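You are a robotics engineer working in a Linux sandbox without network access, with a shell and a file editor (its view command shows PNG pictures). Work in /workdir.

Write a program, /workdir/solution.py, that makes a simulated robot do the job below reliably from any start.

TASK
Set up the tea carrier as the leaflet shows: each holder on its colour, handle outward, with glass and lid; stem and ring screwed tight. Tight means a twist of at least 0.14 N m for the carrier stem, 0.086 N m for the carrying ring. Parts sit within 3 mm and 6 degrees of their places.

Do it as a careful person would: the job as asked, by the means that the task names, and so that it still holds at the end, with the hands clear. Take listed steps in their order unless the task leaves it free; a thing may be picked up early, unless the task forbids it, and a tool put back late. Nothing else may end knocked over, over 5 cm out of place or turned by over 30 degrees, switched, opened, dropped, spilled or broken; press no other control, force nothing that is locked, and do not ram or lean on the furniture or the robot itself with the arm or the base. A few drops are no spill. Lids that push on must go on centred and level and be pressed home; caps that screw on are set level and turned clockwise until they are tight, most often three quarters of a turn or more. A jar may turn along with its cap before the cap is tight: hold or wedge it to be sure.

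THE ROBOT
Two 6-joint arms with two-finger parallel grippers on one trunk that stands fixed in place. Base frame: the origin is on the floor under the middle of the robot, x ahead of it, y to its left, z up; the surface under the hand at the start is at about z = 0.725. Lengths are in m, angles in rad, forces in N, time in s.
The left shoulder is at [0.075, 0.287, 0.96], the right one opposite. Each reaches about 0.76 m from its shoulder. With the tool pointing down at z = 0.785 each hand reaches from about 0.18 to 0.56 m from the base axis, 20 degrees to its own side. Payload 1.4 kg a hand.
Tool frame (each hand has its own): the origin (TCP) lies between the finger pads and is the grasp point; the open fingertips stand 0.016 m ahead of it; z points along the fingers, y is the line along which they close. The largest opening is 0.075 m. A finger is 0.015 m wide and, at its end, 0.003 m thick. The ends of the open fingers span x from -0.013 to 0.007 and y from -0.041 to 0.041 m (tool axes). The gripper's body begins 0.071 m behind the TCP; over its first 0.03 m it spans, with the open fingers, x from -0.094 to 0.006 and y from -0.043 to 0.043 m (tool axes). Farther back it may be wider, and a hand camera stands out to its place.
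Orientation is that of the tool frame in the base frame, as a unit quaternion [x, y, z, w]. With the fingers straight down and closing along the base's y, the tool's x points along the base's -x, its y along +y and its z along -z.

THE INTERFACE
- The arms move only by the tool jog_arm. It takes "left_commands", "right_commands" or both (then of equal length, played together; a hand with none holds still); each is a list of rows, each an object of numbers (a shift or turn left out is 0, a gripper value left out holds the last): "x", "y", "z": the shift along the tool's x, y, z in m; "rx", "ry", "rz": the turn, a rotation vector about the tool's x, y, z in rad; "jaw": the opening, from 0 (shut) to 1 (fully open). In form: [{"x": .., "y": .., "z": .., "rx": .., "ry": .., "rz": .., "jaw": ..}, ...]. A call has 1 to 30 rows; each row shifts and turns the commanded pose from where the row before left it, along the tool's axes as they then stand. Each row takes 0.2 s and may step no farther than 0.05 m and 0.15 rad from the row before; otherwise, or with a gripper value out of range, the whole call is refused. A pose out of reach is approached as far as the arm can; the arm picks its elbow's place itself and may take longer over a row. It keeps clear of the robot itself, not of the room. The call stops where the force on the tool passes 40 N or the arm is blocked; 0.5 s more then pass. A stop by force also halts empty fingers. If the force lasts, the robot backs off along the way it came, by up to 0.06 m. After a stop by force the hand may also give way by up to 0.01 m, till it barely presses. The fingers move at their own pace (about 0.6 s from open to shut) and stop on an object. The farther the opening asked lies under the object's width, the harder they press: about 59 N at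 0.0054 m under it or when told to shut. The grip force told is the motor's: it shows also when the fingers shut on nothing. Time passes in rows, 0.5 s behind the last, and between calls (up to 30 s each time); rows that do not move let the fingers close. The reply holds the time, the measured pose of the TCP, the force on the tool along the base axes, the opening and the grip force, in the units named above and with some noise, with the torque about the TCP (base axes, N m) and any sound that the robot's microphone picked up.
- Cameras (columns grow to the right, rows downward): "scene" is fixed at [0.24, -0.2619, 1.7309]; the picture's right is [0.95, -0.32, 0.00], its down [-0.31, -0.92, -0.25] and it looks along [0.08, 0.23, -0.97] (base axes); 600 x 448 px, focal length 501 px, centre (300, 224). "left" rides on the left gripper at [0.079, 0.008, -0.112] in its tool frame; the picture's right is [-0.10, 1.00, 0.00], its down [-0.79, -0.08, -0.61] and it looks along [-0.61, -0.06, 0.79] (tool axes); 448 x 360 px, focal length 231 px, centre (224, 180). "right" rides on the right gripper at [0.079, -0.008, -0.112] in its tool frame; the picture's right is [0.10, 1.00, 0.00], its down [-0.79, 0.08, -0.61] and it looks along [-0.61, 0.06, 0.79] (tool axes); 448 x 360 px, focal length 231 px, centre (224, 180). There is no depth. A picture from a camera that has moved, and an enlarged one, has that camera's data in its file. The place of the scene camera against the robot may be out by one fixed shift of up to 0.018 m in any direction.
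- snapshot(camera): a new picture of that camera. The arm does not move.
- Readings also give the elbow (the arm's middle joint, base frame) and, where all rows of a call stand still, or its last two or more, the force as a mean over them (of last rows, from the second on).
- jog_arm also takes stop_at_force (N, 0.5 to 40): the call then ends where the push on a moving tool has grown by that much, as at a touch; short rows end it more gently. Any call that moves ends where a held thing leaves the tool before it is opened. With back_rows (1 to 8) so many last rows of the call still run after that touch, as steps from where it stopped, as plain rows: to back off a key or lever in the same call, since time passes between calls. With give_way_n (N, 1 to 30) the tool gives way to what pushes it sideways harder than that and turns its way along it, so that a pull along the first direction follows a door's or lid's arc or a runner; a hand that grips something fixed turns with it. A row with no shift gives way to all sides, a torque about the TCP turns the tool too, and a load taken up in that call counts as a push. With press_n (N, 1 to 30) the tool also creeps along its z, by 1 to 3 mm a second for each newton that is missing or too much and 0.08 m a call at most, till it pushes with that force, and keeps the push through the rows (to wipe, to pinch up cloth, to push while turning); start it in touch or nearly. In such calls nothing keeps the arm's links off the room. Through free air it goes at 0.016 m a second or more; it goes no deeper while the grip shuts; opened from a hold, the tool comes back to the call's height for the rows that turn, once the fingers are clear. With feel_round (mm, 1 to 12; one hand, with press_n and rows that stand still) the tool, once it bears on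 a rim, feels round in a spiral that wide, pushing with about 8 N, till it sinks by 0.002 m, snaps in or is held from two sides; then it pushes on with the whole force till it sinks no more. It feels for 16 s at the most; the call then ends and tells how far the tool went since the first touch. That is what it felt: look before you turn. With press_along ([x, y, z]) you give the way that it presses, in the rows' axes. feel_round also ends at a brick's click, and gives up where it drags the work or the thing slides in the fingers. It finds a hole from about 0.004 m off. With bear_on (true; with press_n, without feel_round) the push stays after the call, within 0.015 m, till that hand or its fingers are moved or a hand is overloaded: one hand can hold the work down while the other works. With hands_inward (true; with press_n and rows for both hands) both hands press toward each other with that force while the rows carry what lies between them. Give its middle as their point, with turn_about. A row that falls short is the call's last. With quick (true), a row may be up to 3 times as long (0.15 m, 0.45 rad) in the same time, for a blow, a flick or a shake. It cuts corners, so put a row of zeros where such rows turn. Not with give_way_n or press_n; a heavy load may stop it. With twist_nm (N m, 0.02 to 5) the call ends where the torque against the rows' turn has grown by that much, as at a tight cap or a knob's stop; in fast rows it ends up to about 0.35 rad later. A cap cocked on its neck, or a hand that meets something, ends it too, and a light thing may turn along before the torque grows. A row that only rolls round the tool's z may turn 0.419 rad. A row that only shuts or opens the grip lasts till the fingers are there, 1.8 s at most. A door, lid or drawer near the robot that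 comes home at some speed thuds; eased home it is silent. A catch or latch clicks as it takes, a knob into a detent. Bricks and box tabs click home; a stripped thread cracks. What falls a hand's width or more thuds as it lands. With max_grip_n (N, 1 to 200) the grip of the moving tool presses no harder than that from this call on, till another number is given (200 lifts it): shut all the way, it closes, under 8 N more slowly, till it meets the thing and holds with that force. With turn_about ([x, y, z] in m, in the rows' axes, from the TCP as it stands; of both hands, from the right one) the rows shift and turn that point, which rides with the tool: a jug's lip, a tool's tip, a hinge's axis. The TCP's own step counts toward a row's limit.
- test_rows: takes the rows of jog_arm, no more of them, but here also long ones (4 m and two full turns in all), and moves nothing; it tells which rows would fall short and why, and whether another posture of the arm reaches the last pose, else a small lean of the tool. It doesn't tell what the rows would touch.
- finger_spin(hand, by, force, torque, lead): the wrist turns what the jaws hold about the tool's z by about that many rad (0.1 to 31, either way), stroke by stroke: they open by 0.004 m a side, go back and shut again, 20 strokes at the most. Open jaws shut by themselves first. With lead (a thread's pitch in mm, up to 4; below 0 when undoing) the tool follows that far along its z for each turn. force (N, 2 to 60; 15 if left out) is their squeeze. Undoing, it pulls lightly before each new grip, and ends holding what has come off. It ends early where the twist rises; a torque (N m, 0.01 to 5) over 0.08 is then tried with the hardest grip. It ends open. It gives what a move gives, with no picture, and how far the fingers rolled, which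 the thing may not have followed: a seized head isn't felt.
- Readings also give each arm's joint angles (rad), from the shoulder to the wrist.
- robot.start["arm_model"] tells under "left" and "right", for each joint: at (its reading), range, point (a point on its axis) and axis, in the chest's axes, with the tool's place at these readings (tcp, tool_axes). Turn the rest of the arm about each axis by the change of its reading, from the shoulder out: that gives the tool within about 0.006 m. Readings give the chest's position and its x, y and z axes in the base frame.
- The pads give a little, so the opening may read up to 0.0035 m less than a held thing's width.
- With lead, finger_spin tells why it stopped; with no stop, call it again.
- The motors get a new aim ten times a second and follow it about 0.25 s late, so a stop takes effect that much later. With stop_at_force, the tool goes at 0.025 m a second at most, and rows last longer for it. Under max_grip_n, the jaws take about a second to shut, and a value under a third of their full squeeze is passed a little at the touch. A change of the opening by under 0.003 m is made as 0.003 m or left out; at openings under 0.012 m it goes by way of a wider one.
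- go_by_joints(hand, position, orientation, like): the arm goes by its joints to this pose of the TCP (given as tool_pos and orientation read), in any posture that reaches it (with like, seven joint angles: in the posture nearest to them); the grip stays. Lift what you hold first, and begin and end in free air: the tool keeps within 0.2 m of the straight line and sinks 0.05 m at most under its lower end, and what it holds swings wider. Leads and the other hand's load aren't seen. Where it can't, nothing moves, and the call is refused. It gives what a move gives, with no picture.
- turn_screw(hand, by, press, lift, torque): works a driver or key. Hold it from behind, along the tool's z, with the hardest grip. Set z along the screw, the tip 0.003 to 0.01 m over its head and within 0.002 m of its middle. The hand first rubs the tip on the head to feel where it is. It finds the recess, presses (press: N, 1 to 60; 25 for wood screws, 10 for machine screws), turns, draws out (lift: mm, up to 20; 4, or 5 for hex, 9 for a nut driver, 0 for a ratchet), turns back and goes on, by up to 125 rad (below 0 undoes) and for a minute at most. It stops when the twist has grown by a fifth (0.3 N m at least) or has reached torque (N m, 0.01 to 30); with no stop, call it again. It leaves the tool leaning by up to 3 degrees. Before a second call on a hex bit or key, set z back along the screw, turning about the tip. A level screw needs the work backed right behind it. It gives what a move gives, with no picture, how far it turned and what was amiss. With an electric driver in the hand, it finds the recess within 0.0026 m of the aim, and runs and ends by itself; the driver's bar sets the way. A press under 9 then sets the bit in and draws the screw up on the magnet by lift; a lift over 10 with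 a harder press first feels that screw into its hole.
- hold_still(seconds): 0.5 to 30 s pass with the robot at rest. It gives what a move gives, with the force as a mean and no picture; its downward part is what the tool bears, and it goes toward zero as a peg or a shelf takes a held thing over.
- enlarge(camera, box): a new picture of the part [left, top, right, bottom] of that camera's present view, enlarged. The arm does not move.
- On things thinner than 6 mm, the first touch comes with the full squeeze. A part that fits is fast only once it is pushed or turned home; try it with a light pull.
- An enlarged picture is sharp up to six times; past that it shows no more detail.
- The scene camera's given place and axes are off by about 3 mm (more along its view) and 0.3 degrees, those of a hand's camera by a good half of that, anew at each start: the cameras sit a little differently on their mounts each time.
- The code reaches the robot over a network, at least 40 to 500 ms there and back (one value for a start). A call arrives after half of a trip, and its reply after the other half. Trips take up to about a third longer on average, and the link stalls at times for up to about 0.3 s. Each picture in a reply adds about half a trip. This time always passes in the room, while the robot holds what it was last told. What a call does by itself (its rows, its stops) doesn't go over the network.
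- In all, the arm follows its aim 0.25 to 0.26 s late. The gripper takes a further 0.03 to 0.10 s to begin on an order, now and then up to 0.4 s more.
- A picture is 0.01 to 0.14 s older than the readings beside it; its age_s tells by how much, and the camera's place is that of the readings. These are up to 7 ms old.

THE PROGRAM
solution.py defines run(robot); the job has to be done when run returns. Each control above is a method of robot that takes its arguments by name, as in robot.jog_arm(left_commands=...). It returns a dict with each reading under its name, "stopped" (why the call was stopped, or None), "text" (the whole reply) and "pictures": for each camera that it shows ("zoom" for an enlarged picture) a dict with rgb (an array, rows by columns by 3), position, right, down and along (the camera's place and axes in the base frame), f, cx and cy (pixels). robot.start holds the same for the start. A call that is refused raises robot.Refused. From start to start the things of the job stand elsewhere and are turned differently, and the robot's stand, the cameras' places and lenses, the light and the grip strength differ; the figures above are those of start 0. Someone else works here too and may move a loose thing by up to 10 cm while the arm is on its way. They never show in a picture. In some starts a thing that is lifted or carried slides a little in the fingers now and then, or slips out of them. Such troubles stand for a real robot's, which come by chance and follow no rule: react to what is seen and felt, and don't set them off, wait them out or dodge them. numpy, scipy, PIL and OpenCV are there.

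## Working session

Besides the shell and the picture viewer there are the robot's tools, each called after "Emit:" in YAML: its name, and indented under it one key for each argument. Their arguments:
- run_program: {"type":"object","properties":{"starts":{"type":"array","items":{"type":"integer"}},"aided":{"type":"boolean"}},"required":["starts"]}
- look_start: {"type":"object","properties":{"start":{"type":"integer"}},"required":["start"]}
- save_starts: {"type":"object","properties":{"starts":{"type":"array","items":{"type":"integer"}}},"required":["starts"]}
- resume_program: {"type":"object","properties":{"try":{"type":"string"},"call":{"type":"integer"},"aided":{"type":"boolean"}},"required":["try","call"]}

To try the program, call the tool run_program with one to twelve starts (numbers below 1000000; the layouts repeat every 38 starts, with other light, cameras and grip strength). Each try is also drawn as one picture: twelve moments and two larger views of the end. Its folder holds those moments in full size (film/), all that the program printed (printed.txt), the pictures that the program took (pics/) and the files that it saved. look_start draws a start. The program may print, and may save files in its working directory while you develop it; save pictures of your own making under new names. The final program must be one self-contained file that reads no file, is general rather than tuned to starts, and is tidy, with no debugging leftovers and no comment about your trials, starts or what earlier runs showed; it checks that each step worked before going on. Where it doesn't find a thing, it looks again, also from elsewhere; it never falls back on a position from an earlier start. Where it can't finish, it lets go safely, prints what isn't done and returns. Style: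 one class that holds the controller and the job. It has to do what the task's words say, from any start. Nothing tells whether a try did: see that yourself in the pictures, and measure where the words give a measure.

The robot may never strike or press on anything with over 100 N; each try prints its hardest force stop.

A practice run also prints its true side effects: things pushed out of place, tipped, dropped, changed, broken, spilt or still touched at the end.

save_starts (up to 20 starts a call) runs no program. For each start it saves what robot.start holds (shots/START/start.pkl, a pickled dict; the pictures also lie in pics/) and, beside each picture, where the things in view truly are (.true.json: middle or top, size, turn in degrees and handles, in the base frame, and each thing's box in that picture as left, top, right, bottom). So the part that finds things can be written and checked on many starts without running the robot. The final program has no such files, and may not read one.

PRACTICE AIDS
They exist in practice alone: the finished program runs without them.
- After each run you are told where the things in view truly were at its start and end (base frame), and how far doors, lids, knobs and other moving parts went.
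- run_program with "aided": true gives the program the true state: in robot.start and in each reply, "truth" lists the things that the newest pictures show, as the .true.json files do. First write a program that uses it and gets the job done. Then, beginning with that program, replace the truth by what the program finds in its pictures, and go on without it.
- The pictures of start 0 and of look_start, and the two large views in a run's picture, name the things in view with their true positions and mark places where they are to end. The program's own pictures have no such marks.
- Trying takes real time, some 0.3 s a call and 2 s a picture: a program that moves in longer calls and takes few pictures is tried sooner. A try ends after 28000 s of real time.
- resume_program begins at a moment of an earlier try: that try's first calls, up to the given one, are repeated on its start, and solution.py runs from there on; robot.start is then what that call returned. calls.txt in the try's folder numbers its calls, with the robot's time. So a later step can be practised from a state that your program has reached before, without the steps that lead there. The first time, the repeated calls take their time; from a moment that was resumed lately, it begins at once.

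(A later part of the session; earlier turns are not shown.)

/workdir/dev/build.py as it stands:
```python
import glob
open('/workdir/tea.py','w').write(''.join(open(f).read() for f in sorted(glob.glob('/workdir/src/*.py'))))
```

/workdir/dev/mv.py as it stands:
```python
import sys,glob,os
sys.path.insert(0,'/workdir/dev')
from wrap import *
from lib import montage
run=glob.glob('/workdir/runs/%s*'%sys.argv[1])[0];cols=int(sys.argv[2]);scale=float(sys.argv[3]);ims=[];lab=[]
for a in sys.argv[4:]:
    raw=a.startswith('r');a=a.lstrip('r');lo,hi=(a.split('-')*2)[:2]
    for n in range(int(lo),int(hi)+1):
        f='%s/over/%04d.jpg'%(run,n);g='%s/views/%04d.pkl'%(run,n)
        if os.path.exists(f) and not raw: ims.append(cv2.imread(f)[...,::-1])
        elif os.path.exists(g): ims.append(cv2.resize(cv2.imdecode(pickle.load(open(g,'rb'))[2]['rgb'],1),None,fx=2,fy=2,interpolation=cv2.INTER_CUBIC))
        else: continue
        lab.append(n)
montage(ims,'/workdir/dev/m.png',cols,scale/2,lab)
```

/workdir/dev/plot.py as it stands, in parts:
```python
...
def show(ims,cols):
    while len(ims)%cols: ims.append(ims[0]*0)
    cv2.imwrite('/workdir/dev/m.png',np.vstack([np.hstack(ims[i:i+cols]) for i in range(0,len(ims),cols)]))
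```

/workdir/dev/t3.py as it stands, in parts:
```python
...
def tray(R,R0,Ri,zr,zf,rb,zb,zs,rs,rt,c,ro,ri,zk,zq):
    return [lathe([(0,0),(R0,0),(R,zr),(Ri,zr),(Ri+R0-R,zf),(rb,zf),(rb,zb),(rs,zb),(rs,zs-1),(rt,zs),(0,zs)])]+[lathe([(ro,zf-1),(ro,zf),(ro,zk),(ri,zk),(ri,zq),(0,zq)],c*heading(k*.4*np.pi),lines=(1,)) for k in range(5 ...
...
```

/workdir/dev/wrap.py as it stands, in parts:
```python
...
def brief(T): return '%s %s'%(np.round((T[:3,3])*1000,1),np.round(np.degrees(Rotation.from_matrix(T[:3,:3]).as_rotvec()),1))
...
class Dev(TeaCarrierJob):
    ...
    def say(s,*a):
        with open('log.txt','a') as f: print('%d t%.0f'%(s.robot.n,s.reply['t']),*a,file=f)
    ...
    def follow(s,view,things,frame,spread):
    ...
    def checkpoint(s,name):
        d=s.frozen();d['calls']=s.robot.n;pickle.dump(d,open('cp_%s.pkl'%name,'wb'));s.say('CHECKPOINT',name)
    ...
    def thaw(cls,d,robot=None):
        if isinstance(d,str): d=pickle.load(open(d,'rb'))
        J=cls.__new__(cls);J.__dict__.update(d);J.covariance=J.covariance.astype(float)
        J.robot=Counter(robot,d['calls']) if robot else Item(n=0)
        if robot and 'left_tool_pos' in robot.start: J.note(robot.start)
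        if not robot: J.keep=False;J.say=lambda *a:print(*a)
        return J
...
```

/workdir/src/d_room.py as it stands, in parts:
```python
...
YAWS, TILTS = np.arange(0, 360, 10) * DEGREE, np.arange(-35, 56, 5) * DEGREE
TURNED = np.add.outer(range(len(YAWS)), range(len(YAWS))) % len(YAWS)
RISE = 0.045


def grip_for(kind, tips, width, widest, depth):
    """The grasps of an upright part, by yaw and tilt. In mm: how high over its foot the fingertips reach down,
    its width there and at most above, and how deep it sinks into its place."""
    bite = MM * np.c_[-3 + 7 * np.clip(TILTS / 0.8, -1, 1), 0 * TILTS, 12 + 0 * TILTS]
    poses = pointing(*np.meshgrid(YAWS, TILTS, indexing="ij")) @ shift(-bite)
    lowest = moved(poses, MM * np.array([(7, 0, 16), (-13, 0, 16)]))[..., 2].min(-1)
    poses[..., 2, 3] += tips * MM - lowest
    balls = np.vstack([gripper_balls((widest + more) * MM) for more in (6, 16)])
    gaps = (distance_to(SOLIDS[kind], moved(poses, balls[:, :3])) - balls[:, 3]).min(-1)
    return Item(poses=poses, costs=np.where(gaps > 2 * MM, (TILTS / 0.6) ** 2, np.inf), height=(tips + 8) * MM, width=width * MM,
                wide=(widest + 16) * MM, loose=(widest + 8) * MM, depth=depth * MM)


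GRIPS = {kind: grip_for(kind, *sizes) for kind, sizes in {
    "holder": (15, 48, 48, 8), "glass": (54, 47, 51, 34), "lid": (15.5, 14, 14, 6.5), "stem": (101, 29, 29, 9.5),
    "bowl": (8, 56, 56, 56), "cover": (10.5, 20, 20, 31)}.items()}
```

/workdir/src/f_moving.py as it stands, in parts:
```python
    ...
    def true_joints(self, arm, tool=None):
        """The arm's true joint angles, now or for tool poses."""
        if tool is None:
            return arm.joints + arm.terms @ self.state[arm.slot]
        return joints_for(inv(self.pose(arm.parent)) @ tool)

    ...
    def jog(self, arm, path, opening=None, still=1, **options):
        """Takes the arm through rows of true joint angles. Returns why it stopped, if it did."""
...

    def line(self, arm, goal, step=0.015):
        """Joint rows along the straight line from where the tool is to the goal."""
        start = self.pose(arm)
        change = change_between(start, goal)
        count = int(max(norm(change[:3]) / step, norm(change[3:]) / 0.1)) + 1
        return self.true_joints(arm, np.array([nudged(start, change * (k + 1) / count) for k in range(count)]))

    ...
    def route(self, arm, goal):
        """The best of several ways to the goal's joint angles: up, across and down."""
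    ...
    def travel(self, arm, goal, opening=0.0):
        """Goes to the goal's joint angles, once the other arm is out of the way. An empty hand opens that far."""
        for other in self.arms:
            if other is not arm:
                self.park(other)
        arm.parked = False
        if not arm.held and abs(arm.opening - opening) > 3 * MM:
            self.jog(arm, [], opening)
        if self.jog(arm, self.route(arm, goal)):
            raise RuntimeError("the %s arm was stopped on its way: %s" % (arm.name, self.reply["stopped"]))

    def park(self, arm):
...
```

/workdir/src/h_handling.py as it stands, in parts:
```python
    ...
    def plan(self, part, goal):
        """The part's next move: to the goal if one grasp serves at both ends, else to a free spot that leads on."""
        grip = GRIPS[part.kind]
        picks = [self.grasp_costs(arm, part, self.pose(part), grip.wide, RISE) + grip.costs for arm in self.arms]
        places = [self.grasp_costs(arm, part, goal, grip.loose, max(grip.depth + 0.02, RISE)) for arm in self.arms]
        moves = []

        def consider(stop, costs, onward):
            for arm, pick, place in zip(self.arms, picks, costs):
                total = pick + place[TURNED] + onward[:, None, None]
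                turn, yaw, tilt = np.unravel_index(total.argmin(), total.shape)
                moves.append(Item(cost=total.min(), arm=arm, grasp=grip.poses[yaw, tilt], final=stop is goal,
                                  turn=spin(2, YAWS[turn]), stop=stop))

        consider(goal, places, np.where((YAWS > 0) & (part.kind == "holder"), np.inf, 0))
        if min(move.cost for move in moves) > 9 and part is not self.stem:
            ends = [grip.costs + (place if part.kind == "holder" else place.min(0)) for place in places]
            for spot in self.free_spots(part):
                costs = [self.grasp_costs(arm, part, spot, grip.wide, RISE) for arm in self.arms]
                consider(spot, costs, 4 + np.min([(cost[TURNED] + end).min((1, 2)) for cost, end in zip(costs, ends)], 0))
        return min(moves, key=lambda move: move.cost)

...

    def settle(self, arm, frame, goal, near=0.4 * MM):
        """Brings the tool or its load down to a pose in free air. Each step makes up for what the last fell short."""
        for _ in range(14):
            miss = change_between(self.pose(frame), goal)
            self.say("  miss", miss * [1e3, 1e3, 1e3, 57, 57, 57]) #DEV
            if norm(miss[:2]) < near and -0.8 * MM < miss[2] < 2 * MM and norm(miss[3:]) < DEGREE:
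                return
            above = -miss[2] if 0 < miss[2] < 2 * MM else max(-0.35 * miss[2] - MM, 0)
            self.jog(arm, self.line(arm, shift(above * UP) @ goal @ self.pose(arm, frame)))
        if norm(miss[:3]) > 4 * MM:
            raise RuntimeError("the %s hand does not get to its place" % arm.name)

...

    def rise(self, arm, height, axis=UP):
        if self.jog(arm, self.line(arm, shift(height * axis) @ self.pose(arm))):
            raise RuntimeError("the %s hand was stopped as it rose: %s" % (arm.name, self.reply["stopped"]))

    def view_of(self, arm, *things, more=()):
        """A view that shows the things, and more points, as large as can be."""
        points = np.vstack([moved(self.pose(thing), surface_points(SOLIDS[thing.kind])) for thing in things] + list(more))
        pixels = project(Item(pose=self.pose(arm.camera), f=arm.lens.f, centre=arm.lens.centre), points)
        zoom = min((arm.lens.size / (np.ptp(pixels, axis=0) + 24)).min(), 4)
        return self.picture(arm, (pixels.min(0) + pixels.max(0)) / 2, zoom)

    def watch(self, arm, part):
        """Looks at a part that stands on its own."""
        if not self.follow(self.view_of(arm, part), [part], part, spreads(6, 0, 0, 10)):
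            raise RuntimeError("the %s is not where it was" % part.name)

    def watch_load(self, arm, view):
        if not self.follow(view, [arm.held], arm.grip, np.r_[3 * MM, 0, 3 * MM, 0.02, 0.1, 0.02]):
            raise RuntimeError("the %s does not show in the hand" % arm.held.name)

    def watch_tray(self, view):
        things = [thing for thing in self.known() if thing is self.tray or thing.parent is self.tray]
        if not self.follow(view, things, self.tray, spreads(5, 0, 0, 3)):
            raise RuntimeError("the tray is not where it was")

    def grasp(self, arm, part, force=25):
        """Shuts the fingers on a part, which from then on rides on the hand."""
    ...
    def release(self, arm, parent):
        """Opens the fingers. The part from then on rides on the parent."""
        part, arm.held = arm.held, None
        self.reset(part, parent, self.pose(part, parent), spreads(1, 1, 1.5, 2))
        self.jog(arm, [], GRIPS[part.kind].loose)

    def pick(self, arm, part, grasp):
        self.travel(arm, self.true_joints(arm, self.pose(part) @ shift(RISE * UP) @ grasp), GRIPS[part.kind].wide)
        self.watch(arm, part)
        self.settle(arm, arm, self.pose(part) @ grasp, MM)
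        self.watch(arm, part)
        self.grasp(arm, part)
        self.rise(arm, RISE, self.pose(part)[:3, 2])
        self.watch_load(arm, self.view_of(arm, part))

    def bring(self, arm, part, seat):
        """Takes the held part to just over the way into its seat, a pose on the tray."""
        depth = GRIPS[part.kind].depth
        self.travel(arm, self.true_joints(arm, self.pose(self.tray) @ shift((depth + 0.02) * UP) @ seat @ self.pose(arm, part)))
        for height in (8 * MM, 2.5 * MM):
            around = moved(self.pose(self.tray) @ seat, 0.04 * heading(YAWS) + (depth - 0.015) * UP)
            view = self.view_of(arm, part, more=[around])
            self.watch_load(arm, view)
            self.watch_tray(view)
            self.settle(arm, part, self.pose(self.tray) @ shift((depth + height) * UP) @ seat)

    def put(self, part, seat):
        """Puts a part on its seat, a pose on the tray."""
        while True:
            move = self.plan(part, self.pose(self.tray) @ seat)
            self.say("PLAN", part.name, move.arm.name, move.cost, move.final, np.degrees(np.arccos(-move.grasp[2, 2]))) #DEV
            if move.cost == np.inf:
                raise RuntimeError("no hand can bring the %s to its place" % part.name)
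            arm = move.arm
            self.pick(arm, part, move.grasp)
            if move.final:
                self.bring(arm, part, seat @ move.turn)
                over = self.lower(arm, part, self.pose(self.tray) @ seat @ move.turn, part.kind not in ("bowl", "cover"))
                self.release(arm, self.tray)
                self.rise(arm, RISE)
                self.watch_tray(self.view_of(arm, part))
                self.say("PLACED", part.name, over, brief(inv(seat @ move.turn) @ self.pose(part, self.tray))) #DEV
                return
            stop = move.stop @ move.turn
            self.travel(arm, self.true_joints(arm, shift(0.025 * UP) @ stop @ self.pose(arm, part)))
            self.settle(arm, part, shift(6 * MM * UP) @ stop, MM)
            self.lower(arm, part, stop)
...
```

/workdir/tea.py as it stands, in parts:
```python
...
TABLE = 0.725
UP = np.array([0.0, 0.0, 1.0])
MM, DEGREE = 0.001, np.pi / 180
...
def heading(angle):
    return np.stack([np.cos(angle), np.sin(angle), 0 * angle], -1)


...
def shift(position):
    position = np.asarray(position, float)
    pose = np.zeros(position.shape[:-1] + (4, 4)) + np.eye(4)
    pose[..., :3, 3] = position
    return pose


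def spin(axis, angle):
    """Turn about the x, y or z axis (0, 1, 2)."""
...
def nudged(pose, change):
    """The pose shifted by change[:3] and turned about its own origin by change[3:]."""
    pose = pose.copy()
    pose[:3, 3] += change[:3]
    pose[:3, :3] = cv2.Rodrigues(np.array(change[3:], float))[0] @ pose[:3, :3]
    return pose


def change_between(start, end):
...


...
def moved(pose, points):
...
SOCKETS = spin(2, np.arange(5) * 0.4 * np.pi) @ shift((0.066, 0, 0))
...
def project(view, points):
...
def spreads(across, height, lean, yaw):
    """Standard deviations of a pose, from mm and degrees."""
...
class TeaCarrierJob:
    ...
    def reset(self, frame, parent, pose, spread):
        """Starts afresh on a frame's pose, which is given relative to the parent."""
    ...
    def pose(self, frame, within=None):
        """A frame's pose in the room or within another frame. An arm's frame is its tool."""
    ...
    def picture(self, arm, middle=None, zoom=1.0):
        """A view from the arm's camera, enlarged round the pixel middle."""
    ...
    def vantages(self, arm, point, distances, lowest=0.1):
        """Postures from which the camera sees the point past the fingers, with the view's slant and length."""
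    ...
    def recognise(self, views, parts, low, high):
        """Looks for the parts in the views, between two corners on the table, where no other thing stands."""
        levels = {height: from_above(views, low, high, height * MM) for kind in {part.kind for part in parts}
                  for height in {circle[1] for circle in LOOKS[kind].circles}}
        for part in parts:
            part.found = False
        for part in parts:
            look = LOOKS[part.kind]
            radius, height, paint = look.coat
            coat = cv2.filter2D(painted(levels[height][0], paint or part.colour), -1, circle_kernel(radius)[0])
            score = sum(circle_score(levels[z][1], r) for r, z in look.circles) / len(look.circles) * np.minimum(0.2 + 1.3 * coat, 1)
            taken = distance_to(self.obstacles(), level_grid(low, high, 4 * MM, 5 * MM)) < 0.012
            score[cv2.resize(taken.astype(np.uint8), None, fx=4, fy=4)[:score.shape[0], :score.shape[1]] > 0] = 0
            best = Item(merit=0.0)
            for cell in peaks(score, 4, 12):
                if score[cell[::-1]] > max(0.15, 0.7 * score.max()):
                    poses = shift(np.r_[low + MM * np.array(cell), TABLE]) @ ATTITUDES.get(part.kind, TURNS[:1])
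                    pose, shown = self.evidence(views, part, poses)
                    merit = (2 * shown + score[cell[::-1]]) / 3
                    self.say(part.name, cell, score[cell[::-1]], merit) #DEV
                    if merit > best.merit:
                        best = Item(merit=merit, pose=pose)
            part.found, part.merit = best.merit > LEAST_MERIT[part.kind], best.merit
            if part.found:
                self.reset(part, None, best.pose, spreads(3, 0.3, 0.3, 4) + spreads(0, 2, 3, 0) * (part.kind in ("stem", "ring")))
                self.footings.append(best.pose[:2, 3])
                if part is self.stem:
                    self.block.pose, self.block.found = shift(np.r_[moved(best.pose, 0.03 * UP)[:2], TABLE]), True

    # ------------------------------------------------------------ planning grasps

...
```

```bash
cd /workdir
python - <<'E'
def sub(f,a,b):
    s=open(f).read(); assert s.count(a)==1,(f,a,s.count(a)); open(f,'w').write(s.replace(a,b))
s=open('src/h_handling.py').read()
a=s.index('    def settle(self'); b=s.index('    def rise(self')
s=s[:a]+'''    def settle(self, arm, frame, goal, near):
        """Brings the tool or its load down to a pose in free air.

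        The joints stick and slip in small moves, so each correction is a hop that makes all of them slide."""
        ends = self.true_joints(arm, shift([0 * UP, 0.016 * UP]) @ goal @ self.pose(arm, frame))
        hop = ends[1] - ends[0]
        more = np.copysign(np.maximum(LEAST_SLIDE - abs(hop), 0), hop)
        shares = np.array([0.5, 1, 0.83, 0.67, 0.5, 0.33, 0.17, 0])
        for count in range(9):
            now = self.pose(frame)
            aim = nudged(now, change_between(now, goal) * (1 if count < 2 else 0.6))
            path = self.true_joints(arm, aim @ self.pose(arm, frame)) + np.outer(shares, hop) + np.outer(np.maximum(2 * shares - 1, 0), more)
            self.move(arm, path[int(now[2, 3] - goal[2, 3] > 0.008):])
            miss = change_between(self.pose(frame), goal)
            self.say("  miss", miss * [1e3, 1e3, 1e3, 57, 57, 57]) #DEV
            if norm(miss[:2]) < near + 0.08 * MM * count and abs(miss[2]) < 2 * MM and norm(miss[3:]) < 1.2 * DEGREE:
                return
        if norm(miss[:3]) > 4 * MM:
            raise RuntimeError("the %s hand does not get to its place" % arm.name)

    def sink(self, arm, frame, goal, height=0.0):
        """Lowers the tool or its load toward that height over a pose. Returns the height that it got to."""
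        self.move(arm, self.line(arm, goal @ shift(height * UP) @ self.pose(arm, frame), 4 * MM))
        self.say("  sink", height, change_between(goal, self.pose(frame)) * [1e3, 1e3, 1e3, 57, 57, 57], self.reply[arm.name + "_wrist_force"]) #DEV
        return (inv(goal) @ self.pose(frame))[2, 3]

'''+s[b:]
a=s.index('    def rise(self'); b=s.index('    def view_of(')
s=s[:a]+'''    def rise(self, arm, height, axis=UP):
        self.move(arm, self.line(arm, shift(height * axis) @ self.pose(arm), 8 * MM))

'''+s[b:]
a=s.index('    def pick(self')
s=s[:a]+'''    def pick(self, arm, part, grasp):
        grip = GRIPS[part.kind]
        self.travel(arm, self.true_joints(arm, self.pose(part) @ shift(RISE * UP) @ grasp), grip.wide)
        self.watch(arm, part)
        self.settle(arm, arm, self.pose(part) @ shift(grip.hover * UP) @ grasp, 1.2 * MM)
        self.watch(arm, part)
        self.move(arm, self.line(arm, self.pose(part) @ grasp, 4 * MM))
        self.say("  at", change_between(self.pose(part) @ grasp, self.pose(arm)) * [1e3, 1e3, 1e3, 57, 57, 57]) #DEV
        self.grasp(arm, part)
        self.rise(arm, RISE, self.pose(part)[:3, 2])
        self.watch_load(arm, self.view_of(arm, part))

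    def bring(self, arm, part, seat):
        """Takes the held part to just over the way into its seat, a pose on the tray."""
        depth = GRIPS[part.kind].depth
        self.travel(arm, self.true_joints(arm, self.pose(self.tray) @ shift((depth + 0.02) * UP) @ seat @ self.pose(arm, part)))
        for height, near in ((7 * MM, 9 * MM), (3 * MM, 0.5 * MM)):
            around = moved(self.pose(self.tray) @ seat, 0.04 * heading(YAWS) + (depth - 0.015) * UP)
            view = self.view_of(arm, part, more=[around])
            self.watch_load(arm, view)
            self.watch_tray(view)
            self.settle(arm, part, self.pose(self.tray) @ shift((depth + height) * UP) @ seat, near)

    def insert(self, arm, part, seat):
        """Sets the held part on its seat. If it catches on the way, it is lifted and aimed anew."""
        depth = GRIPS[part.kind].depth
        for _ in range(4):
            self.bring(arm, part, seat)
            goal = self.pose(self.tray) @ seat
            if depth < 0.012 or self.sink(arm, part, goal, depth - 7 * MM) < depth - 3.5 * MM:
                if self.sink(arm, part, goal, -PRESS) < 2.5 * MM:
                    return
            self.rise(arm, depth + 0.02 - (inv(goal) @ self.pose(part))[2, 3])
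        raise RuntimeError("the %s does not go into its place" % part.name)

    def put(self, part, seat):
        """Puts a part on its seat, a pose on the tray."""
        while True:
            move = self.plan(part, self.pose(self.tray) @ seat)
            self.say("PLAN", part.name, move.arm.name, move.cost, move.final, np.degrees(np.arccos(-move.grasp[2, 2]))) #DEV
            if move.cost == np.inf:
                raise RuntimeError("no hand can bring the %s to its place" % part.name)
            arm = move.arm
            self.pick(arm, part, move.grasp)
            if move.final:
                self.insert(arm, part, seat @ move.turn)
                self.rise(arm, PRESS)
                self.release(arm, self.tray)
                self.rise(arm, RISE)
                self.watch_tray(self.view_of(arm, part))
                self.say("PLACED", part.name, round(part.support, 2), brief(inv(seat @ move.turn) @ self.pose(part, self.tray))) #DEV
                return
            stop = move.stop @ move.turn
            self.travel(arm, self.true_joints(arm, shift(0.025 * UP) @ stop @ self.pose(arm, part)))
            self.sink(arm, part, stop, 8 * MM)
            self.sink(arm, part, stop, -PRESS)
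            self.rise(arm, PRESS)
            self.release(arm, None)
            self.reset(part, None, shift(np.r_[self.pose(part)[:2, 3], TABLE]) @ move.turn, spreads(2, 0.3, 0.3, 4))
            self.rise(arm, RISE)
            self.watch(arm, part)
'''
open('src/h_handling.py','w').write(s)
sub('src/f_moving.py','''    def line(self''','''    def move(self, arm, path, **options):
        if self.jog(arm, path, **options):
            raise RuntimeError("the %s arm was stopped: %s" % (arm.name, self.reply["stopped"]))

    def line(self''')
sub('src/f_moving.py','''        if self.jog(arm, self.route(arm, goal)):
            raise RuntimeError("the %s arm was stopped on its way: %s" % (arm.name, self.reply["stopped"]))
''','''        self.move(arm, self.route(arm, goal))
''')
sub('src/d_room.py','RISE = 0.045','RISE, PRESS = 0.045, 0.005\nLEAST_SLIDE = DEGREE * np.array([0.6, 1.5, 1.5, 1.5, 1.2, 1.2])')
sub('src/d_room.py','def grip_for(kind, tips, width, widest, depth):','def grip_for(kind, tips, top, width, widest, depth):')
sub('src/d_room.py','''how high over its foot the fingertips reach down,
    its width there and at most above,''','''to what height the fingertips reach down from
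    what top, the part's width there and at most above,''')
sub('src/d_room.py','''                wide=(widest''','''                hover=(top - tips + 4) * MM, wide=(widest''')
sub('src/d_room.py','''    "holder": (15, 48, 48, 8), "glass": (54, 47, 51, 34), "lid": (15.5, 14, 14, 6.5), "stem": (101, 29, 29, 9.5),
    "bowl": (8, 56, 56, 56), "cover": (10.5, 20, 20, 31)}''','''    "holder": (15, 36, 48, 48, 8), "glass": (54, 78, 49, 51, 34), "lid": (15.5, 27, 14, 14, 6.5),
    "stem": (101, 117, 29, 29, 9.5), "bowl": (8, 30, 56, 56, 56), "cover": (10.5, 20, 20, 20, 31)}''')
E
python dev/build.py
cat > solution.py <<'E'
import sys
sys.path.insert(0,'/workdir/dev')
from wrap import *
def run(robot):
    J=Dev.thaw('/workdir/runs/012_start0/cp_survey.pkl',robot);t0=time.time()
    try:
        for holder,socket in zip(J.holders,SOCKETS):
            J.put(holder,socket@shift(4.3*MM*UP))
        J.checkpoint('holders')
        for holder,socket in zip(J.glasses,SOCKETS):
            J.put(holder,socket@shift(6.3*MM*UP))
        J.checkpoint('glasses')
        for holder,socket in zip(J.lids,SOCKETS):
            J.put(holder,socket@shift(78.1*MM*UP))
        J.checkpoint('lids')
    except Exception: J.say(traceback.format_exc());print(traceback.format_exc()[-300:])
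    print(time.time()-t0,J.robot.n)
E
```

```text
(no output)
```

Emit:
resume_program:
  try: "012_start0"
  call: 89

```text
start 0: the program ran to its end; ended at 819 s after 347 calls; force stops 0; side effects: none; picture: runs/016_start0/film.png
truly, at the start (base frame, m): tea carrier middle [0.353, -0.038, 0.734], turned -88.0 degrees; red glass holder middle [0.353, 0.121, 0.743], turned 10.0 degrees; small tea glass middle [0.27, -0.189, 0.764], turned 178.0 degrees; tea lid middle [0.532, 0.116, 0.738], turned -100.0 degrees; yellow glass holder middle [0.262, 0.233, 0.743], turned -62.0 degrees; small tea glass middle [0.37, -0.218, 0.764], turned -23.0 degrees; tea lid middle [0.55, 0.029, 0.738], turned -92.0 degrees; green glass holder middle [0.26, 0.137, 0.743], turned 39.0 degrees; small tea glass middle [0.555, -0.125, 0.764], turned -89.0 degrees; tea lid middle [0.559, -0.054, 0.738], turned -92.0 degrees; blue glass holder middle [0.447, 0.129, 0.743], turned 57.0 degrees; small tea glass middle [0.273, -0.349, 0.764], turned 144.0 degrees; tea lid middle [0.554, -0.231, 0.738], turned 62.0 degrees; white glass holder middle [0.354, 0.214, 0.743], turned 60.0 degrees; small tea glass middle [0.35, -0.295, 0.764], turned -90.0 degrees; tea lid middle [0.254, -0.263, 0.738], turned 2.0 degrees
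truly, at the end (base frame, m): tea carrier middle [0.353, -0.038, 0.734], turned -88.0 degrees; red glass holder middle [0.279, -0.041, 0.747], turned 178.0 degrees; small tea glass middle [0.329, 0.024, 0.772], turned -141.0 degrees; tea lid middle [0.405, 0.003, 0.819], turned -140.0 degrees; yellow glass holder middle [0.334, -0.11, 0.747], turned -105.0 degrees; small tea glass middle [0.337, -0.101, 0.772], turned -38.0 degrees; tea lid middle [0.408, -0.076, 0.819], turned -105.0 degrees; green glass holder middle [0.415, -0.079, 0.747], turned -38.0 degrees; small tea glass middle [0.405, 0.004, 0.772], turned -59.0 degrees; tea lid middle [0.337, -0.101, 0.819], turned -97.0 degrees; blue glass holder middle [0.412, 0.008, 0.747], turned 38.0 degrees; tea lid middle [0.286, -0.042, 0.819], turned 115.0 degrees; white glass holder middle [0.327, 0.032, 0.747], turned 110.0 degrees; small tea glass middle [0.409, -0.075, 0.772], turned -103.0 degrees; tea lid middle [0.33, 0.023, 0.819], turned 3.0 degrees; carrier sugar bowl middle [0.479, 0.265, 0.74], turned -168.0 degrees
640.9245784282684 436
```

```bash
cd /workdir; cat > dev/brieflog.py <<'E'
import sys,glob,re
import numpy as np
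for run in sorted(glob.glob('/workdir/runs/%s*'%sys.argv[1])):
    print(run[14:]);o='';n=0
    for l in open(run+'/log.txt'):
        l=re.sub(' +',' ',l.strip()).replace('[ ','[');w=l.split()
        if len(w)<3: continue
        if w[2]=='PLAN': o='%s %s %s c%.1f t%.0f%s'%(w[0],w[3],w[-4][0],float(w[-3]),float(w[-1]),'' if w[-2]=='True' else ' RELAY');n=0
        elif w[2]=='miss': n+=1;last=l
        elif w[2]=='at': o+=' at(%d)%s'%(n,np.round([float(x) for x in l.split('[')[1].split()[:3]],1));n=0
        elif w[2]=='opening': o+=' o%.1f'%(float(w[3])*1e3)
        elif w[2]=='sink': o+=' s%s%s F%s'%('(%d)'%n if n else '',np.round([float(x) for x in l.split('[')[1].split()[:3]],1),l.split(',')[-1].strip(' ]'));n=0
        elif w[2]=='PLACED': print(re.sub(' +',' ',o+' => '+l.split(' ',4)[4]).replace('[ ','['));o=''
        elif w[2].isupper(): print(o,l[:200]);o=''
E
python dev/brieflog.py 016; python dev/mv.py 016 4 .42 420-436
```

```text
016_start0
89 red l c3.1 t0 at(2)[-1.5 1. -0.8] o46.5 s(7)[-0. 0.2 -0.8] F3.6 => holder 0.57 [0. -0. -0.1] [0.2 -0.2 -0.3]
116 yellow l c2.7 t0 at(2)[-0.7 0.2 0.2] o47.1 s(5)[-0.2 -0.8 -0.5] F1.8 => holder 0.64 [0.2 0.4 -0.2] [-0.1 -0.4 0.4]
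139 green r c2.4 t0 at(1)[0.4 -0.7 0. ] o46.7 s(3)[0.3 0.6 -0.9] F2.5 => holder 0.5 [-0.3 0.6 -0.2] [0. -0. 0.6]
162 blue l c2.6 t0 at(2)[-2.4 0.5 -1.7] o47.1 s(5)[-0.2 0.2 -0.9] F3.3 => holder 0.59 [0.5 0.6 -0.1] [-0.1 0.1 0.3]
186 white l c2.5 t0 at(2)[-0.5 -1.1 -0.5] o47.1 s(6)[-0.1 -0.2 -1. ] F2.7 => holder 0.62 [0.4 -0.4 -0. ] [0.1 0.1 0.2]
 210 t394 CHECKPOINT holders
210 glass r c0.0 t0 at(1)[-0.6 1.7 -2.1] o48.3 s(2)[-0.5 0.6 24.9] F-0.7 s[-0.9 0.8 0.6] F4.6 => 0.44 [-0.1 0.1 1.6] [0.4 -0.3 -0.1]
231 glass r c0.1 t0 at(2)[0.4 0.6 -0.5] o47.5 s(2)[0.3 0.3 26.4] F0.2 s[-0. 1.1 1.1] F4.9 => 0.47 [0.8 0.3 2.1] [0.3 -0.5 0.1]
252 glass r c0.1 t0 at(2)[0. 0.6 0.2] o47.9 s(3)[0.2 0.5 25.7] F-0.9 s[0.6 0.7 1.9] F5.6 => 0.38 [1. 0.6 2.4] [0.2 -0.4 -0.3]
274 glass r c0.2 t15 at(2)[1.3 1.2 1.5] o48.1 s(3)[-1.3 -0.3 26. ] F-0.1 s[1.2 0.3 1.6] F2.7 => 0.36 [-0.3 0.1 2. ] [-0.3 0.7 -0.2]
296 glass r c0.1 t0 at(2)[-1.1 -0.8 1.1] o49.0 s(4)[0.1 0.7 27.5] F0.3 s[-0.6 1. 1.6] F4.6 => 0.39 [0.1 1.5 2.1] [0.4 -0.5 -0.2]
 319 t589 CHECKPOINT glasses
319 lid r c2.4 t5 at(1)[-0.2 -0.2 1. ] o12.7 s(4)[-0.4 -0.4 1.5] F6.8 => 0.7 [-0.9 0.4 1.8] [0.1 0.1 -0.2]
340 lid r c2.8 t20 at(3)[-1.4 -0.9 -1.8] o12.9 s(5)[2.1 1.9 1.6] F5.1 => 0.7 [1.5 1.4 1.9] [0.1 -0. 0.2]
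364 lid l c2.9 t20 at(2)[1.1 0. 0.8] o12.5 s(7)[0.8 -1. 1.6] F2.7 => 0.72 [1. -1. 2.] [-0. 0.1 0.1]
391 lid l c2.3 t5 at(2)[0.7 0.2 1.1] o12.7 s(3)[0.4 -0.2 1.5] F4.4 => 0.77 [0. 0.3 1.6] [0.1 0.2 0.4]
412 lid r c2.4 t5 at(1)[0.5 0.3 -0.1] o12.7 s(6)[-0.3 0. 1.6] F4.7 => 0.73 [0.1 0.1 1.9] [-0.1 0. -0.1]
 436 t819 CHECKPOINT lids
```

View /workdir/dev/m.png

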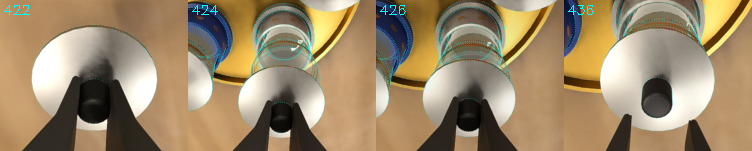

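```bash
cd /workdir; tail -2 runs/016_start0/calls.txt; head -3 runs/016_start0/calls.txt; python - <<'E'
def sub(f,a,b):
    s=open(f).read(); assert s.count(a)==1,(f,a,s.count(a)); open(f,'w').write(s.replace(a,b))
sub('src/h_handling.py','''        moves = []
''','''        if part is self.stem:
            places = [place[TURNED[-9:].tolist() + [TURNED[0]]].mean(0) for place in places]
        moves = []
''')
sub('src/d_room.py','"glass": (54, 78, 49, 51, 34)','"glass": (54, 78, 49, 51, 32)')
E
python dev/build.py
cat > solution.py <<'E'
import sys
sys.path.insert(0,'/workdir/dev')
from wrap import *
def run(robot):
    J=Dev.thaw('/workdir/runs/016_start0/cp_lids.pkl',robot);t0=time.time()
    try:
        stem=J.stem;seat=shift(8.2*MM*UP)
        m=J.plan(stem,J.pose(J.tray)@seat);arm=m.arm;seat=seat@m.turn;J.say('PLAN stem',arm.name,m.cost,True,np.degrees(np.arccos(-m.grasp[2,2])))
        J.pick(arm,stem,m.grasp);J.bring(arm,stem,seat);J.m=m;J.seat=seat;J.checkpoint('hover')
        goal=J.pose(J.tray)@seat
        J.sink(arm,stem,goal,3*MM)
        def look():
            v=J.view_of(arm,stem);J.follow(v,[stem],arm.grip if arm.held else stem,spreads(2,2,2,0));J.watch_tray(v);J.say('STEM',brief(J.pose(stem,J.tray)),'tray',brief(J.pose(J.tray)))
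            J.picture(arm,project(Item(pose=J.pose(arm.camera),f=arm.lens.f,centre=arm.lens.centre),moved(J.pose(J.tray),.018*UP)),6)
        look();J.sink(arm,stem,goal,-2*MM);look()
        def arc(a0,a1,dz,**o):
            h=(inv(goal)@J.pose(arm))[2,3]-m.grasp[2,3];n=int(abs(a1-a0)/7.5)+1;f=np.linspace(0,1,n+1)[1:]
            r=J.jog(arm,J.true_joints(arm,goal@shift(np.outer(h+f*dz,UP))@spin(2,np.radians(a0+f*(a1-a0)))@m.grasp),**o)
            J.say('ARC',a1,r,brief(inv(goal)@J.pose(arm)@inv(m.grasp)),J.reply[arm.name+'_wrist_force'],J.reply[arm.name+'_moment'],arm.opening,[l for l in J.reply['text'].split('\n') if 'ound' in l]);return r
        for k in range(3): arc(-30*k,-30*k-30,0,twist_nm=.25)
        look()
        J.rise(arm,PRESS);J.release(arm,J.tray);look();J.checkpoint('first')
        for k in range(8):
            arc(-90,0,0);J.jog(arm,[],0.0,max_grip_n=12)
            r=arc(0,-90,-2*MM,twist_nm=.25);J.rise(arm,2*MM);J.jog(arm,[],GRIPS['stem'].loose)
            if k%2 or r: look()
            if r: break
        J.checkpoint('turned')
    except Exception: J.say(traceback.format_exc());print(traceback.format_exc()[-300:])
    print(time.time()-t0,J.robot.n)
E
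```

```text
435 819.1 s jog_arm
436 819.2 s enlarge
1 4.2 s jog_arm
2 5.5 s jog_arm
3 7.8 s jog_arm
```

Emit:
resume_program:
  try: "016_start0"
  call: 436

```text
start 0: the program ran to its end; ended at 960 s after 79 calls; force stops 0; side effects: none; picture: runs/017_start0/film.png
truly, at the start (base frame, m): tea carrier middle [0.353, -0.038, 0.734], turned -88.0 degrees; red glass holder middle [0.353, 0.121, 0.743], turned 10.0 degrees; small tea glass middle [0.27, -0.189, 0.764], turned 178.0 degrees; tea lid middle [0.532, 0.116, 0.738], turned -100.0 degrees; yellow glass holder middle [0.262, 0.233, 0.743], turned -62.0 degrees; small tea glass middle [0.37, -0.218, 0.764], turned -23.0 degrees; tea lid middle [0.55, 0.029, 0.738], turned -92.0 degrees; green glass holder middle [0.26, 0.137, 0.743], turned 39.0 degrees; small tea glass middle [0.555, -0.125, 0.764], turned -89.0 degrees; tea lid middle [0.559, -0.054, 0.738], turned -92.0 degrees; blue glass holder middle [0.447, 0.129, 0.743], turned 57.0 degrees; small tea glass middle [0.273, -0.349, 0.764], turned 144.0 degrees; tea lid middle [0.554, -0.231, 0.738], turned 62.0 degrees; white glass holder middle [0.354, 0.214, 0.743], turned 60.0 degrees; small tea glass middle [0.35, -0.295, 0.764], turned -90.0 degrees; tea lid middle [0.254, -0.263, 0.738], turned 2.0 degrees
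truly, at the end (base frame, m): tea carrier middle [0.353, -0.038, 0.734], turned -88.0 degrees; small tea glass middle [0.329, 0.024, 0.772], turned -141.0 degrees; tea lid middle [0.405, 0.003, 0.819], turned -140.0 degrees; yellow glass holder middle [0.334, -0.11, 0.747], turned -106.0 degrees; small tea glass middle [0.337, -0.101, 0.772], turned -38.0 degrees; tea lid middle [0.409, -0.076, 0.819], turned -105.0 degrees; green glass holder middle [0.415, -0.079, 0.747], turned -38.0 degrees; small tea glass middle [0.405, 0.003, 0.772], turned -59.0 degrees; tea lid middle [0.337, -0.101, 0.819], turned -98.0 degrees; blue glass holder middle [0.412, 0.008, 0.747], turned 38.0 degrees; tea lid middle [0.286, -0.042, 0.819], turned 115.0 degrees; white glass holder middle [0.327, 0.032, 0.747], turned 110.0 degrees; small tea glass middle [0.409, -0.075, 0.772], turned -103.0 degrees; tea lid middle [0.33, 0.023, 0.819], turned 3.0 degrees; carrier sugar bowl middle [0.479, 0.265, 0.74], turned -168.0 degrees; copper bowl cover middle [0.565, 0.214, 0.735], turned -71.0 degrees
234.6019778251648 515
```

```bash
cd /workdir; grep -v "follow.*tray:" runs/017_start0/log.txt | sed 's/  */ /g;s/\[ /[/g' | cut -c1-210; python dev/mv.py 017 5 .42 437-475
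```

```text
436 t819 PLAN stem right 0.04332998480809183 True 0.0
439 t827 follow 439 [175, 177] 0.1s stem:0.49 [-3.3 2.1 4.1]
440 t830 miss [0.64 2.12 -1.94 0.27 0.05 0.14]
441 t832 miss [-1.26 -0.08 -0.36 -0.02 -0.18 0.05]
442 t832 follow 442 [168, 173] 0.0s stem:0.51 [0.2 -0.1 0.8]
443 t834 at [-0.45 0. -0.36 0.05 -0.15 -0.08]
444 t836 opening 0.0274 23.9
446 t838 follow 446 [114, 121] 0.1s stem:0.49 [-1.4 -0.1 0.2]
448 t844 follow 448 [92, 108] 0.1s stem:0.58 [0.7 -3.4 0.8]
449 t847 miss [0.16 2.84 0.61 -0.05 -0.24 -0.35]
450 t847 follow 450 [111, 111] 0.0s stem:0.57 [-0. -0.1 0. ]
451 t850 miss [-0.64 0.14 -0.52 0.03 0.33 0.02]
452 t853 miss [-0.27 -0.16 -0.72 0. -0.26 -0.02]
452 t853 CHECKPOINT hover
453 t854 sink 0.003 [0.79 2.56 7.6 0.2 0. -0.03] [0.5, 2.1, 3.5]
454 t854 follow 454 [109, 134] 0.1s stem:0.60 [-0. -2.2 0.2]
454 t854 STEM [-0.3 -0.9 16.2] [0.8 0.9 -100. ] tray [345.3 -35.7 724.8] [-0.2 0. -177. ]
456 t857 sink -0.002 [2.64 3.61 7.2 0.61 -1.09 -0.12] [-0.4, 1.0, 7.8]
457 t857 follow 457 [75, 137] 0.0s stem:0.62 [-2.2 -3. 0.2]
457 t857 STEM [-0.3 -1.3 16.1] [0.8 0.7 -99.8] tray [345.3 -35.7 724.8] [-0.2 0. -177. ]
459 t859 ARC -30 stopped in row 2 (right hand): the torque grew by the amount asked; the commanded pose is now the measured one [9.6 0.2 5.1] [-0.1 -3.8 -1.7] [1.9, 1.2, 3.8] [0.05, 0.17, -0.02] 0.0274 []
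460 t862 ARC -60 None [0.7 -2.4 4.2] [-0.3 -0.3 -59.2] [0.5, 0.1, 1.2] [-0.04, 0.02, 0.04] 0.0274 []
461 t864 ARC -90 None [-0.2 -1.3 4.1] [-0.5 -0.3 -90. ] [-0.2, -0.9, 0.1] [-0.05, 0.0, 0.03] 0.0274 []
462 t864 follow 462 [114, 118] 0.1s stem:0.53 [0.3 -0.1 0. ]
462 t864 STEM [6.2 -1. 16.9] [-6.9 0.3 170.2] tray [345.3 -35.6 724.8] [-0.2 0.1 -177. ]
466 t867 follow 466 [136, 136] 0.0s stem:0.55 [0.8 -0.9 0.3]
466 t867 STEM [6. -0.4 17.6] [-6.3 0.1 170.1] tray [345.3 -35.6 724.8] [-0.2 0.1 -177.1]
467 t867 CHECKPOINT first
468 t872 ARC 0 None [0.1 1.3 6.1] [0.4 0. -0.6] [-0.9, 1.3, 0.0] [-0.01, -0.03, 0.0] 0.0372 []
470 t877 ARC -90 None [-0.4 -1.7 5.6] [-0.4 -0.3 -89.4] [1.4, -0.1, -0.2] [-0.02, -0.02, 0.04] 0.0276 []
473 t882 ARC 0 None [0.3 3.7 7. ] [0.7 -0.1 -0.9] [-0.4, -1.3, 0.1] [0.0, 0.03, 0.0] 0.0365 []
475 t887 ARC -90 None [-0.5 -0.9 6.8] [-0. -0.1 -89.6] [-1.3, -0.8, 0.6] [-0.12, 0.04, 0.06] 0.0276 []
478 t889 follow 478 [134, 140] 0.0s stem:0.52 [0. -0.3 -0.4]
478 t889 STEM [6.1 -0.5 17.3] [-6.2 0.1 170.1] tray [345.3 -35.6 724.8] [-0.2 0.1 -177.1]
480 t894 ARC 0 None [0.1 1.5 7.1] [0.6 0.1 -0.7] [1.9, 1.3, -0.5] [0.01, -0.02, -0.04] 0.0365 []
482 t899 ARC -90 None [-0.7 -0.6 6.7] [-0.4 -0.3 -89.2] [0.2, -0.1, -0.4] [0.0, 0.0, 0.02] 0.0276 []
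485 t905 ARC 0 None [-1.5 1.7 6.6] [0.5 -0. -0.9] [0.3, 0.4, -1.0] [-0.01, 0.03, 0.0] 0.0376 []
487 t910 ARC -90 None [-0.4 2. 6.1] [0. 0.3 -89.2] [-1.3, -1.5, 0.6] [-0.03, 0.02, 0.03] 0.0277 []
490 t912 follow 490 [134, 142] 0.0s stem:0.52 [0.3 -0. -0.2]
490 t912 STEM [6. -0.5 17. ] [-6.2 0. 170.1] tray [345.3 -35.5 724.8] [-0.2 0.1 -177.1]
492 t917 ARC 0 None [-0. -1.4 6.1] [0.1 -0.1 -1. ] [-2.1, -0.7, -0.8] [0.0, -0.02, 0.02] 0.0367 []
494 t922 ARC -90 None [-0.6 -2.1 6.6] [-0.3 -0.2 -89.4] [1.4, 0.3, 1.0] [-0.03, 0.03, 0.03] 0.0276 []
497 t928 ARC 0 None [0.3 0.1 7.2] [0.3 -0. -1.1] [1.3, 0.3, 0.4] [0.0, 0.02, -0.06] 0.0367 []
499 t933 ARC -90 None [-0.5 -0.2 6.9] [-0.4 0.2 -89.4] [1.4, 1.0, 0.9] [-0.06, 0.05, 0.04] 0.0277 []
502 t936 follow 502 [132, 146] 0.0s stem:0.50 [0.1 -0.1 -0.3]
502 t936 STEM [6. -0.5 16.8] [-6.1 0. 170.1] tray [345.3 -35.5 724.8] [-0.2 0.1 -177.1]
504 t940 ARC 0 None [0.4 -0.7 7.3] [-0. -0.3 -1. ] [-1.2, -2.3, -0.5] [0.01, 0.0, -0.04] 0.0369 []
506 t946 ARC -90 None [-0.2 -1. 7.5] [-0.4 -0.3 -88.9] [0.8, 0.5, 1.0] [-0.01, -0.02, 0.0] 0.0277 []
509 t952 ARC 0 None [-0.3 -0.7 7.9] [0.1 -0.1 -1.2] [-0.5, 0.3, -0.1] [0.02, -0.01, 0.0] 0.0367 []
511 t957 ARC -90 None [-0.7 0.1 7.9] [-0.1 0.3 -89. ] [-0.3, 0.3, 1.4] [-0.01, 0.0, -0.01] 0.0277 []
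514 t958 follow 514 [135, 154] 0.0s stem:0.57 [1.4 -0.2 -1.3]
514 t958 STEM [5.4 -0.5 15.4] [-5.5 -0.1 170.1] tray [345.3 -35.5 724.8] [-0.2 0.1 -177.1]
515 t958 CHECKPOINT turned
```

View /workdir/dev/m.png

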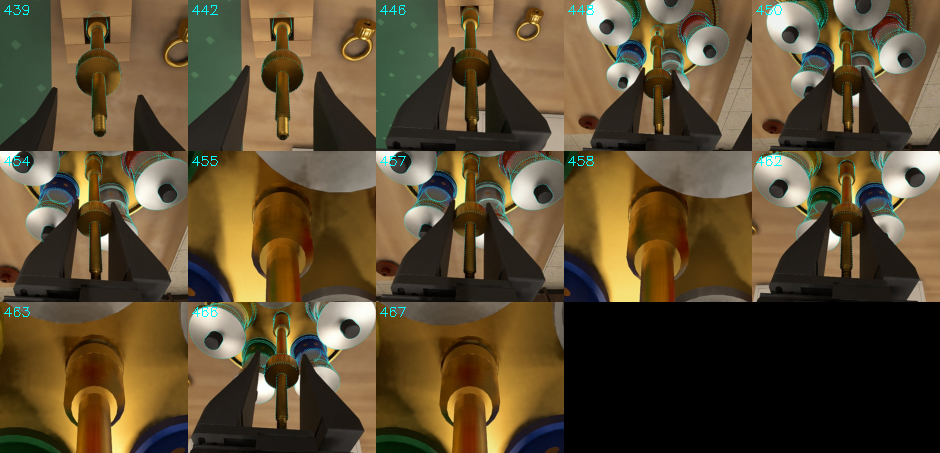

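```bash
cd /workdir; cat > dev/exp.py <<'E'
from wrap import *
def sides(J,arm,part,z,n=3,zoomat=None):
    p=moved(J.pose(J.tray),z*UP);o=J.vantages(arm,p,(.2,.25,.3),lowest=.12);seen=[]
    for k in range(n):
        sc=o.slant-3*o.distance+(np.min([norm(o.sight-s,axis=1) for s in seen],0) if seen else 0)
        i=sc.argmax();seen.append(o.sight[i]);J.travel(arm,o.joints[i])
        v=J.view_of(arm,part,J.tray);J.watch_tray(v);J.say('SIDE',lean(J.pose(part,J.tray)),round(part.support,2))
        if zoomat is not None: J.picture(arm,project(Item(pose=J.pose(arm.camera),f=arm.lens.f,centre=arm.lens.centre),moved(J.pose(J.tray),zoomat*UP)),6)
def lean(T): return '%s lean %s'%(np.round(T[:3,3]*1e3,1),np.round(np.degrees(T[:2,2]),1))
E
cat > solution.py <<'E'
import sys
sys.path.insert(0,'/workdir/dev')
from exp import *
def run(robot):
    J=Dev.thaw('/workdir/runs/017_start0/cp_turned.pkl',robot);t0=time.time()
    try:
        arm=J.arms[1];J.rise(arm,.09);J.reset(J.stem,J.tray,shift(.014*UP),spreads(2,4,3,0))
        sides(J,arm,J.stem,.08,3,.015)
    except Exception: J.say(traceback.format_exc());print(traceback.format_exc()[-300:])
    print(time.time()-t0,J.robot.n)
E
```

```text
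(no output)
```

Emit:
resume_program:
  try: "017_start0"
  call: 515

```text
start 0: the program ran to its end; ended at 988 s after 12 calls; force stops 0; side effects: none; picture: runs/018_start0/film.png
truly, at the start (base frame, m): tea carrier middle [0.353, -0.038, 0.734], turned -88.0 degrees; red glass holder middle [0.353, 0.121, 0.743], turned 10.0 degrees; small tea glass middle [0.27, -0.189, 0.764], turned 178.0 degrees; tea lid middle [0.532, 0.116, 0.738], turned -100.0 degrees; yellow glass holder middle [0.262, 0.233, 0.743], turned -62.0 degrees; small tea glass middle [0.37, -0.218, 0.764], turned -23.0 degrees; tea lid middle [0.55, 0.029, 0.738], turned -92.0 degrees; green glass holder middle [0.26, 0.137, 0.743], turned 39.0 degrees; small tea glass middle [0.555, -0.125, 0.764], turned -89.0 degrees; tea lid middle [0.559, -0.054, 0.738], turned -92.0 degrees; blue glass holder middle [0.447, 0.129, 0.743], turned 57.0 degrees; small tea glass middle [0.273, -0.349, 0.764], turned 144.0 degrees; tea lid middle [0.554, -0.231, 0.738], turned 62.0 degrees; white glass holder middle [0.354, 0.214, 0.743], turned 60.0 degrees; small tea glass middle [0.35, -0.295, 0.764], turned -90.0 degrees; tea lid middle [0.254, -0.263, 0.738], turned 2.0 degrees
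truly, at the end (base frame, m): tea carrier middle [0.353, -0.038, 0.734], turned -88.0 degrees; red glass holder middle [0.279, -0.041, 0.747], turned 178.0 degrees; small tea glass middle [0.329, 0.024, 0.772], turned -141.0 degrees; tea lid middle [0.405, 0.003, 0.819], turned -140.0 degrees; yellow glass holder middle [0.334, -0.11, 0.747], turned -106.0 degrees; small tea glass middle [0.337, -0.101, 0.772], turned -38.0 degrees; tea lid middle [0.409, -0.076, 0.819], turned -105.0 degrees; green glass holder middle [0.415, -0.079, 0.747], turned -38.0 degrees; small tea glass middle [0.405, 0.003, 0.772], turned -59.0 degrees; tea lid middle [0.337, -0.101, 0.819], turned -98.0 degrees; blue glass holder middle [0.412, 0.008, 0.747], turned 38.0 degrees; small tea glass middle [0.288, -0.042, 0.772], turned -151.0 degrees; tea lid middle [0.286, -0.042, 0.819], turned 115.0 degrees; white glass holder middle [0.327, 0.032, 0.747], turned 110.0 degrees; small tea glass middle [0.409, -0.075, 0.772], turned -103.0 degrees; tea lid middle [0.33, 0.023, 0.819], turned 3.0 degrees
24.857118129730225 527
```

```bash
cd /workdir; grep SIDE runs/018_start0/log.txt | cut -c1-210; python dev/mv.py 018 3 .9 516-527
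```

```text
519 t970 SIDE [ 0.3 -0.7 17.1] lean [-1.1 -1.2] 0.52
522 t976 SIDE [ 0.5 -0.7 17.9] lean [-0.4  0.1] 0.54
526 t986 SIDE [ 0.6 -0.6 17.9] lean [-0.4  0.1] 0.5
```

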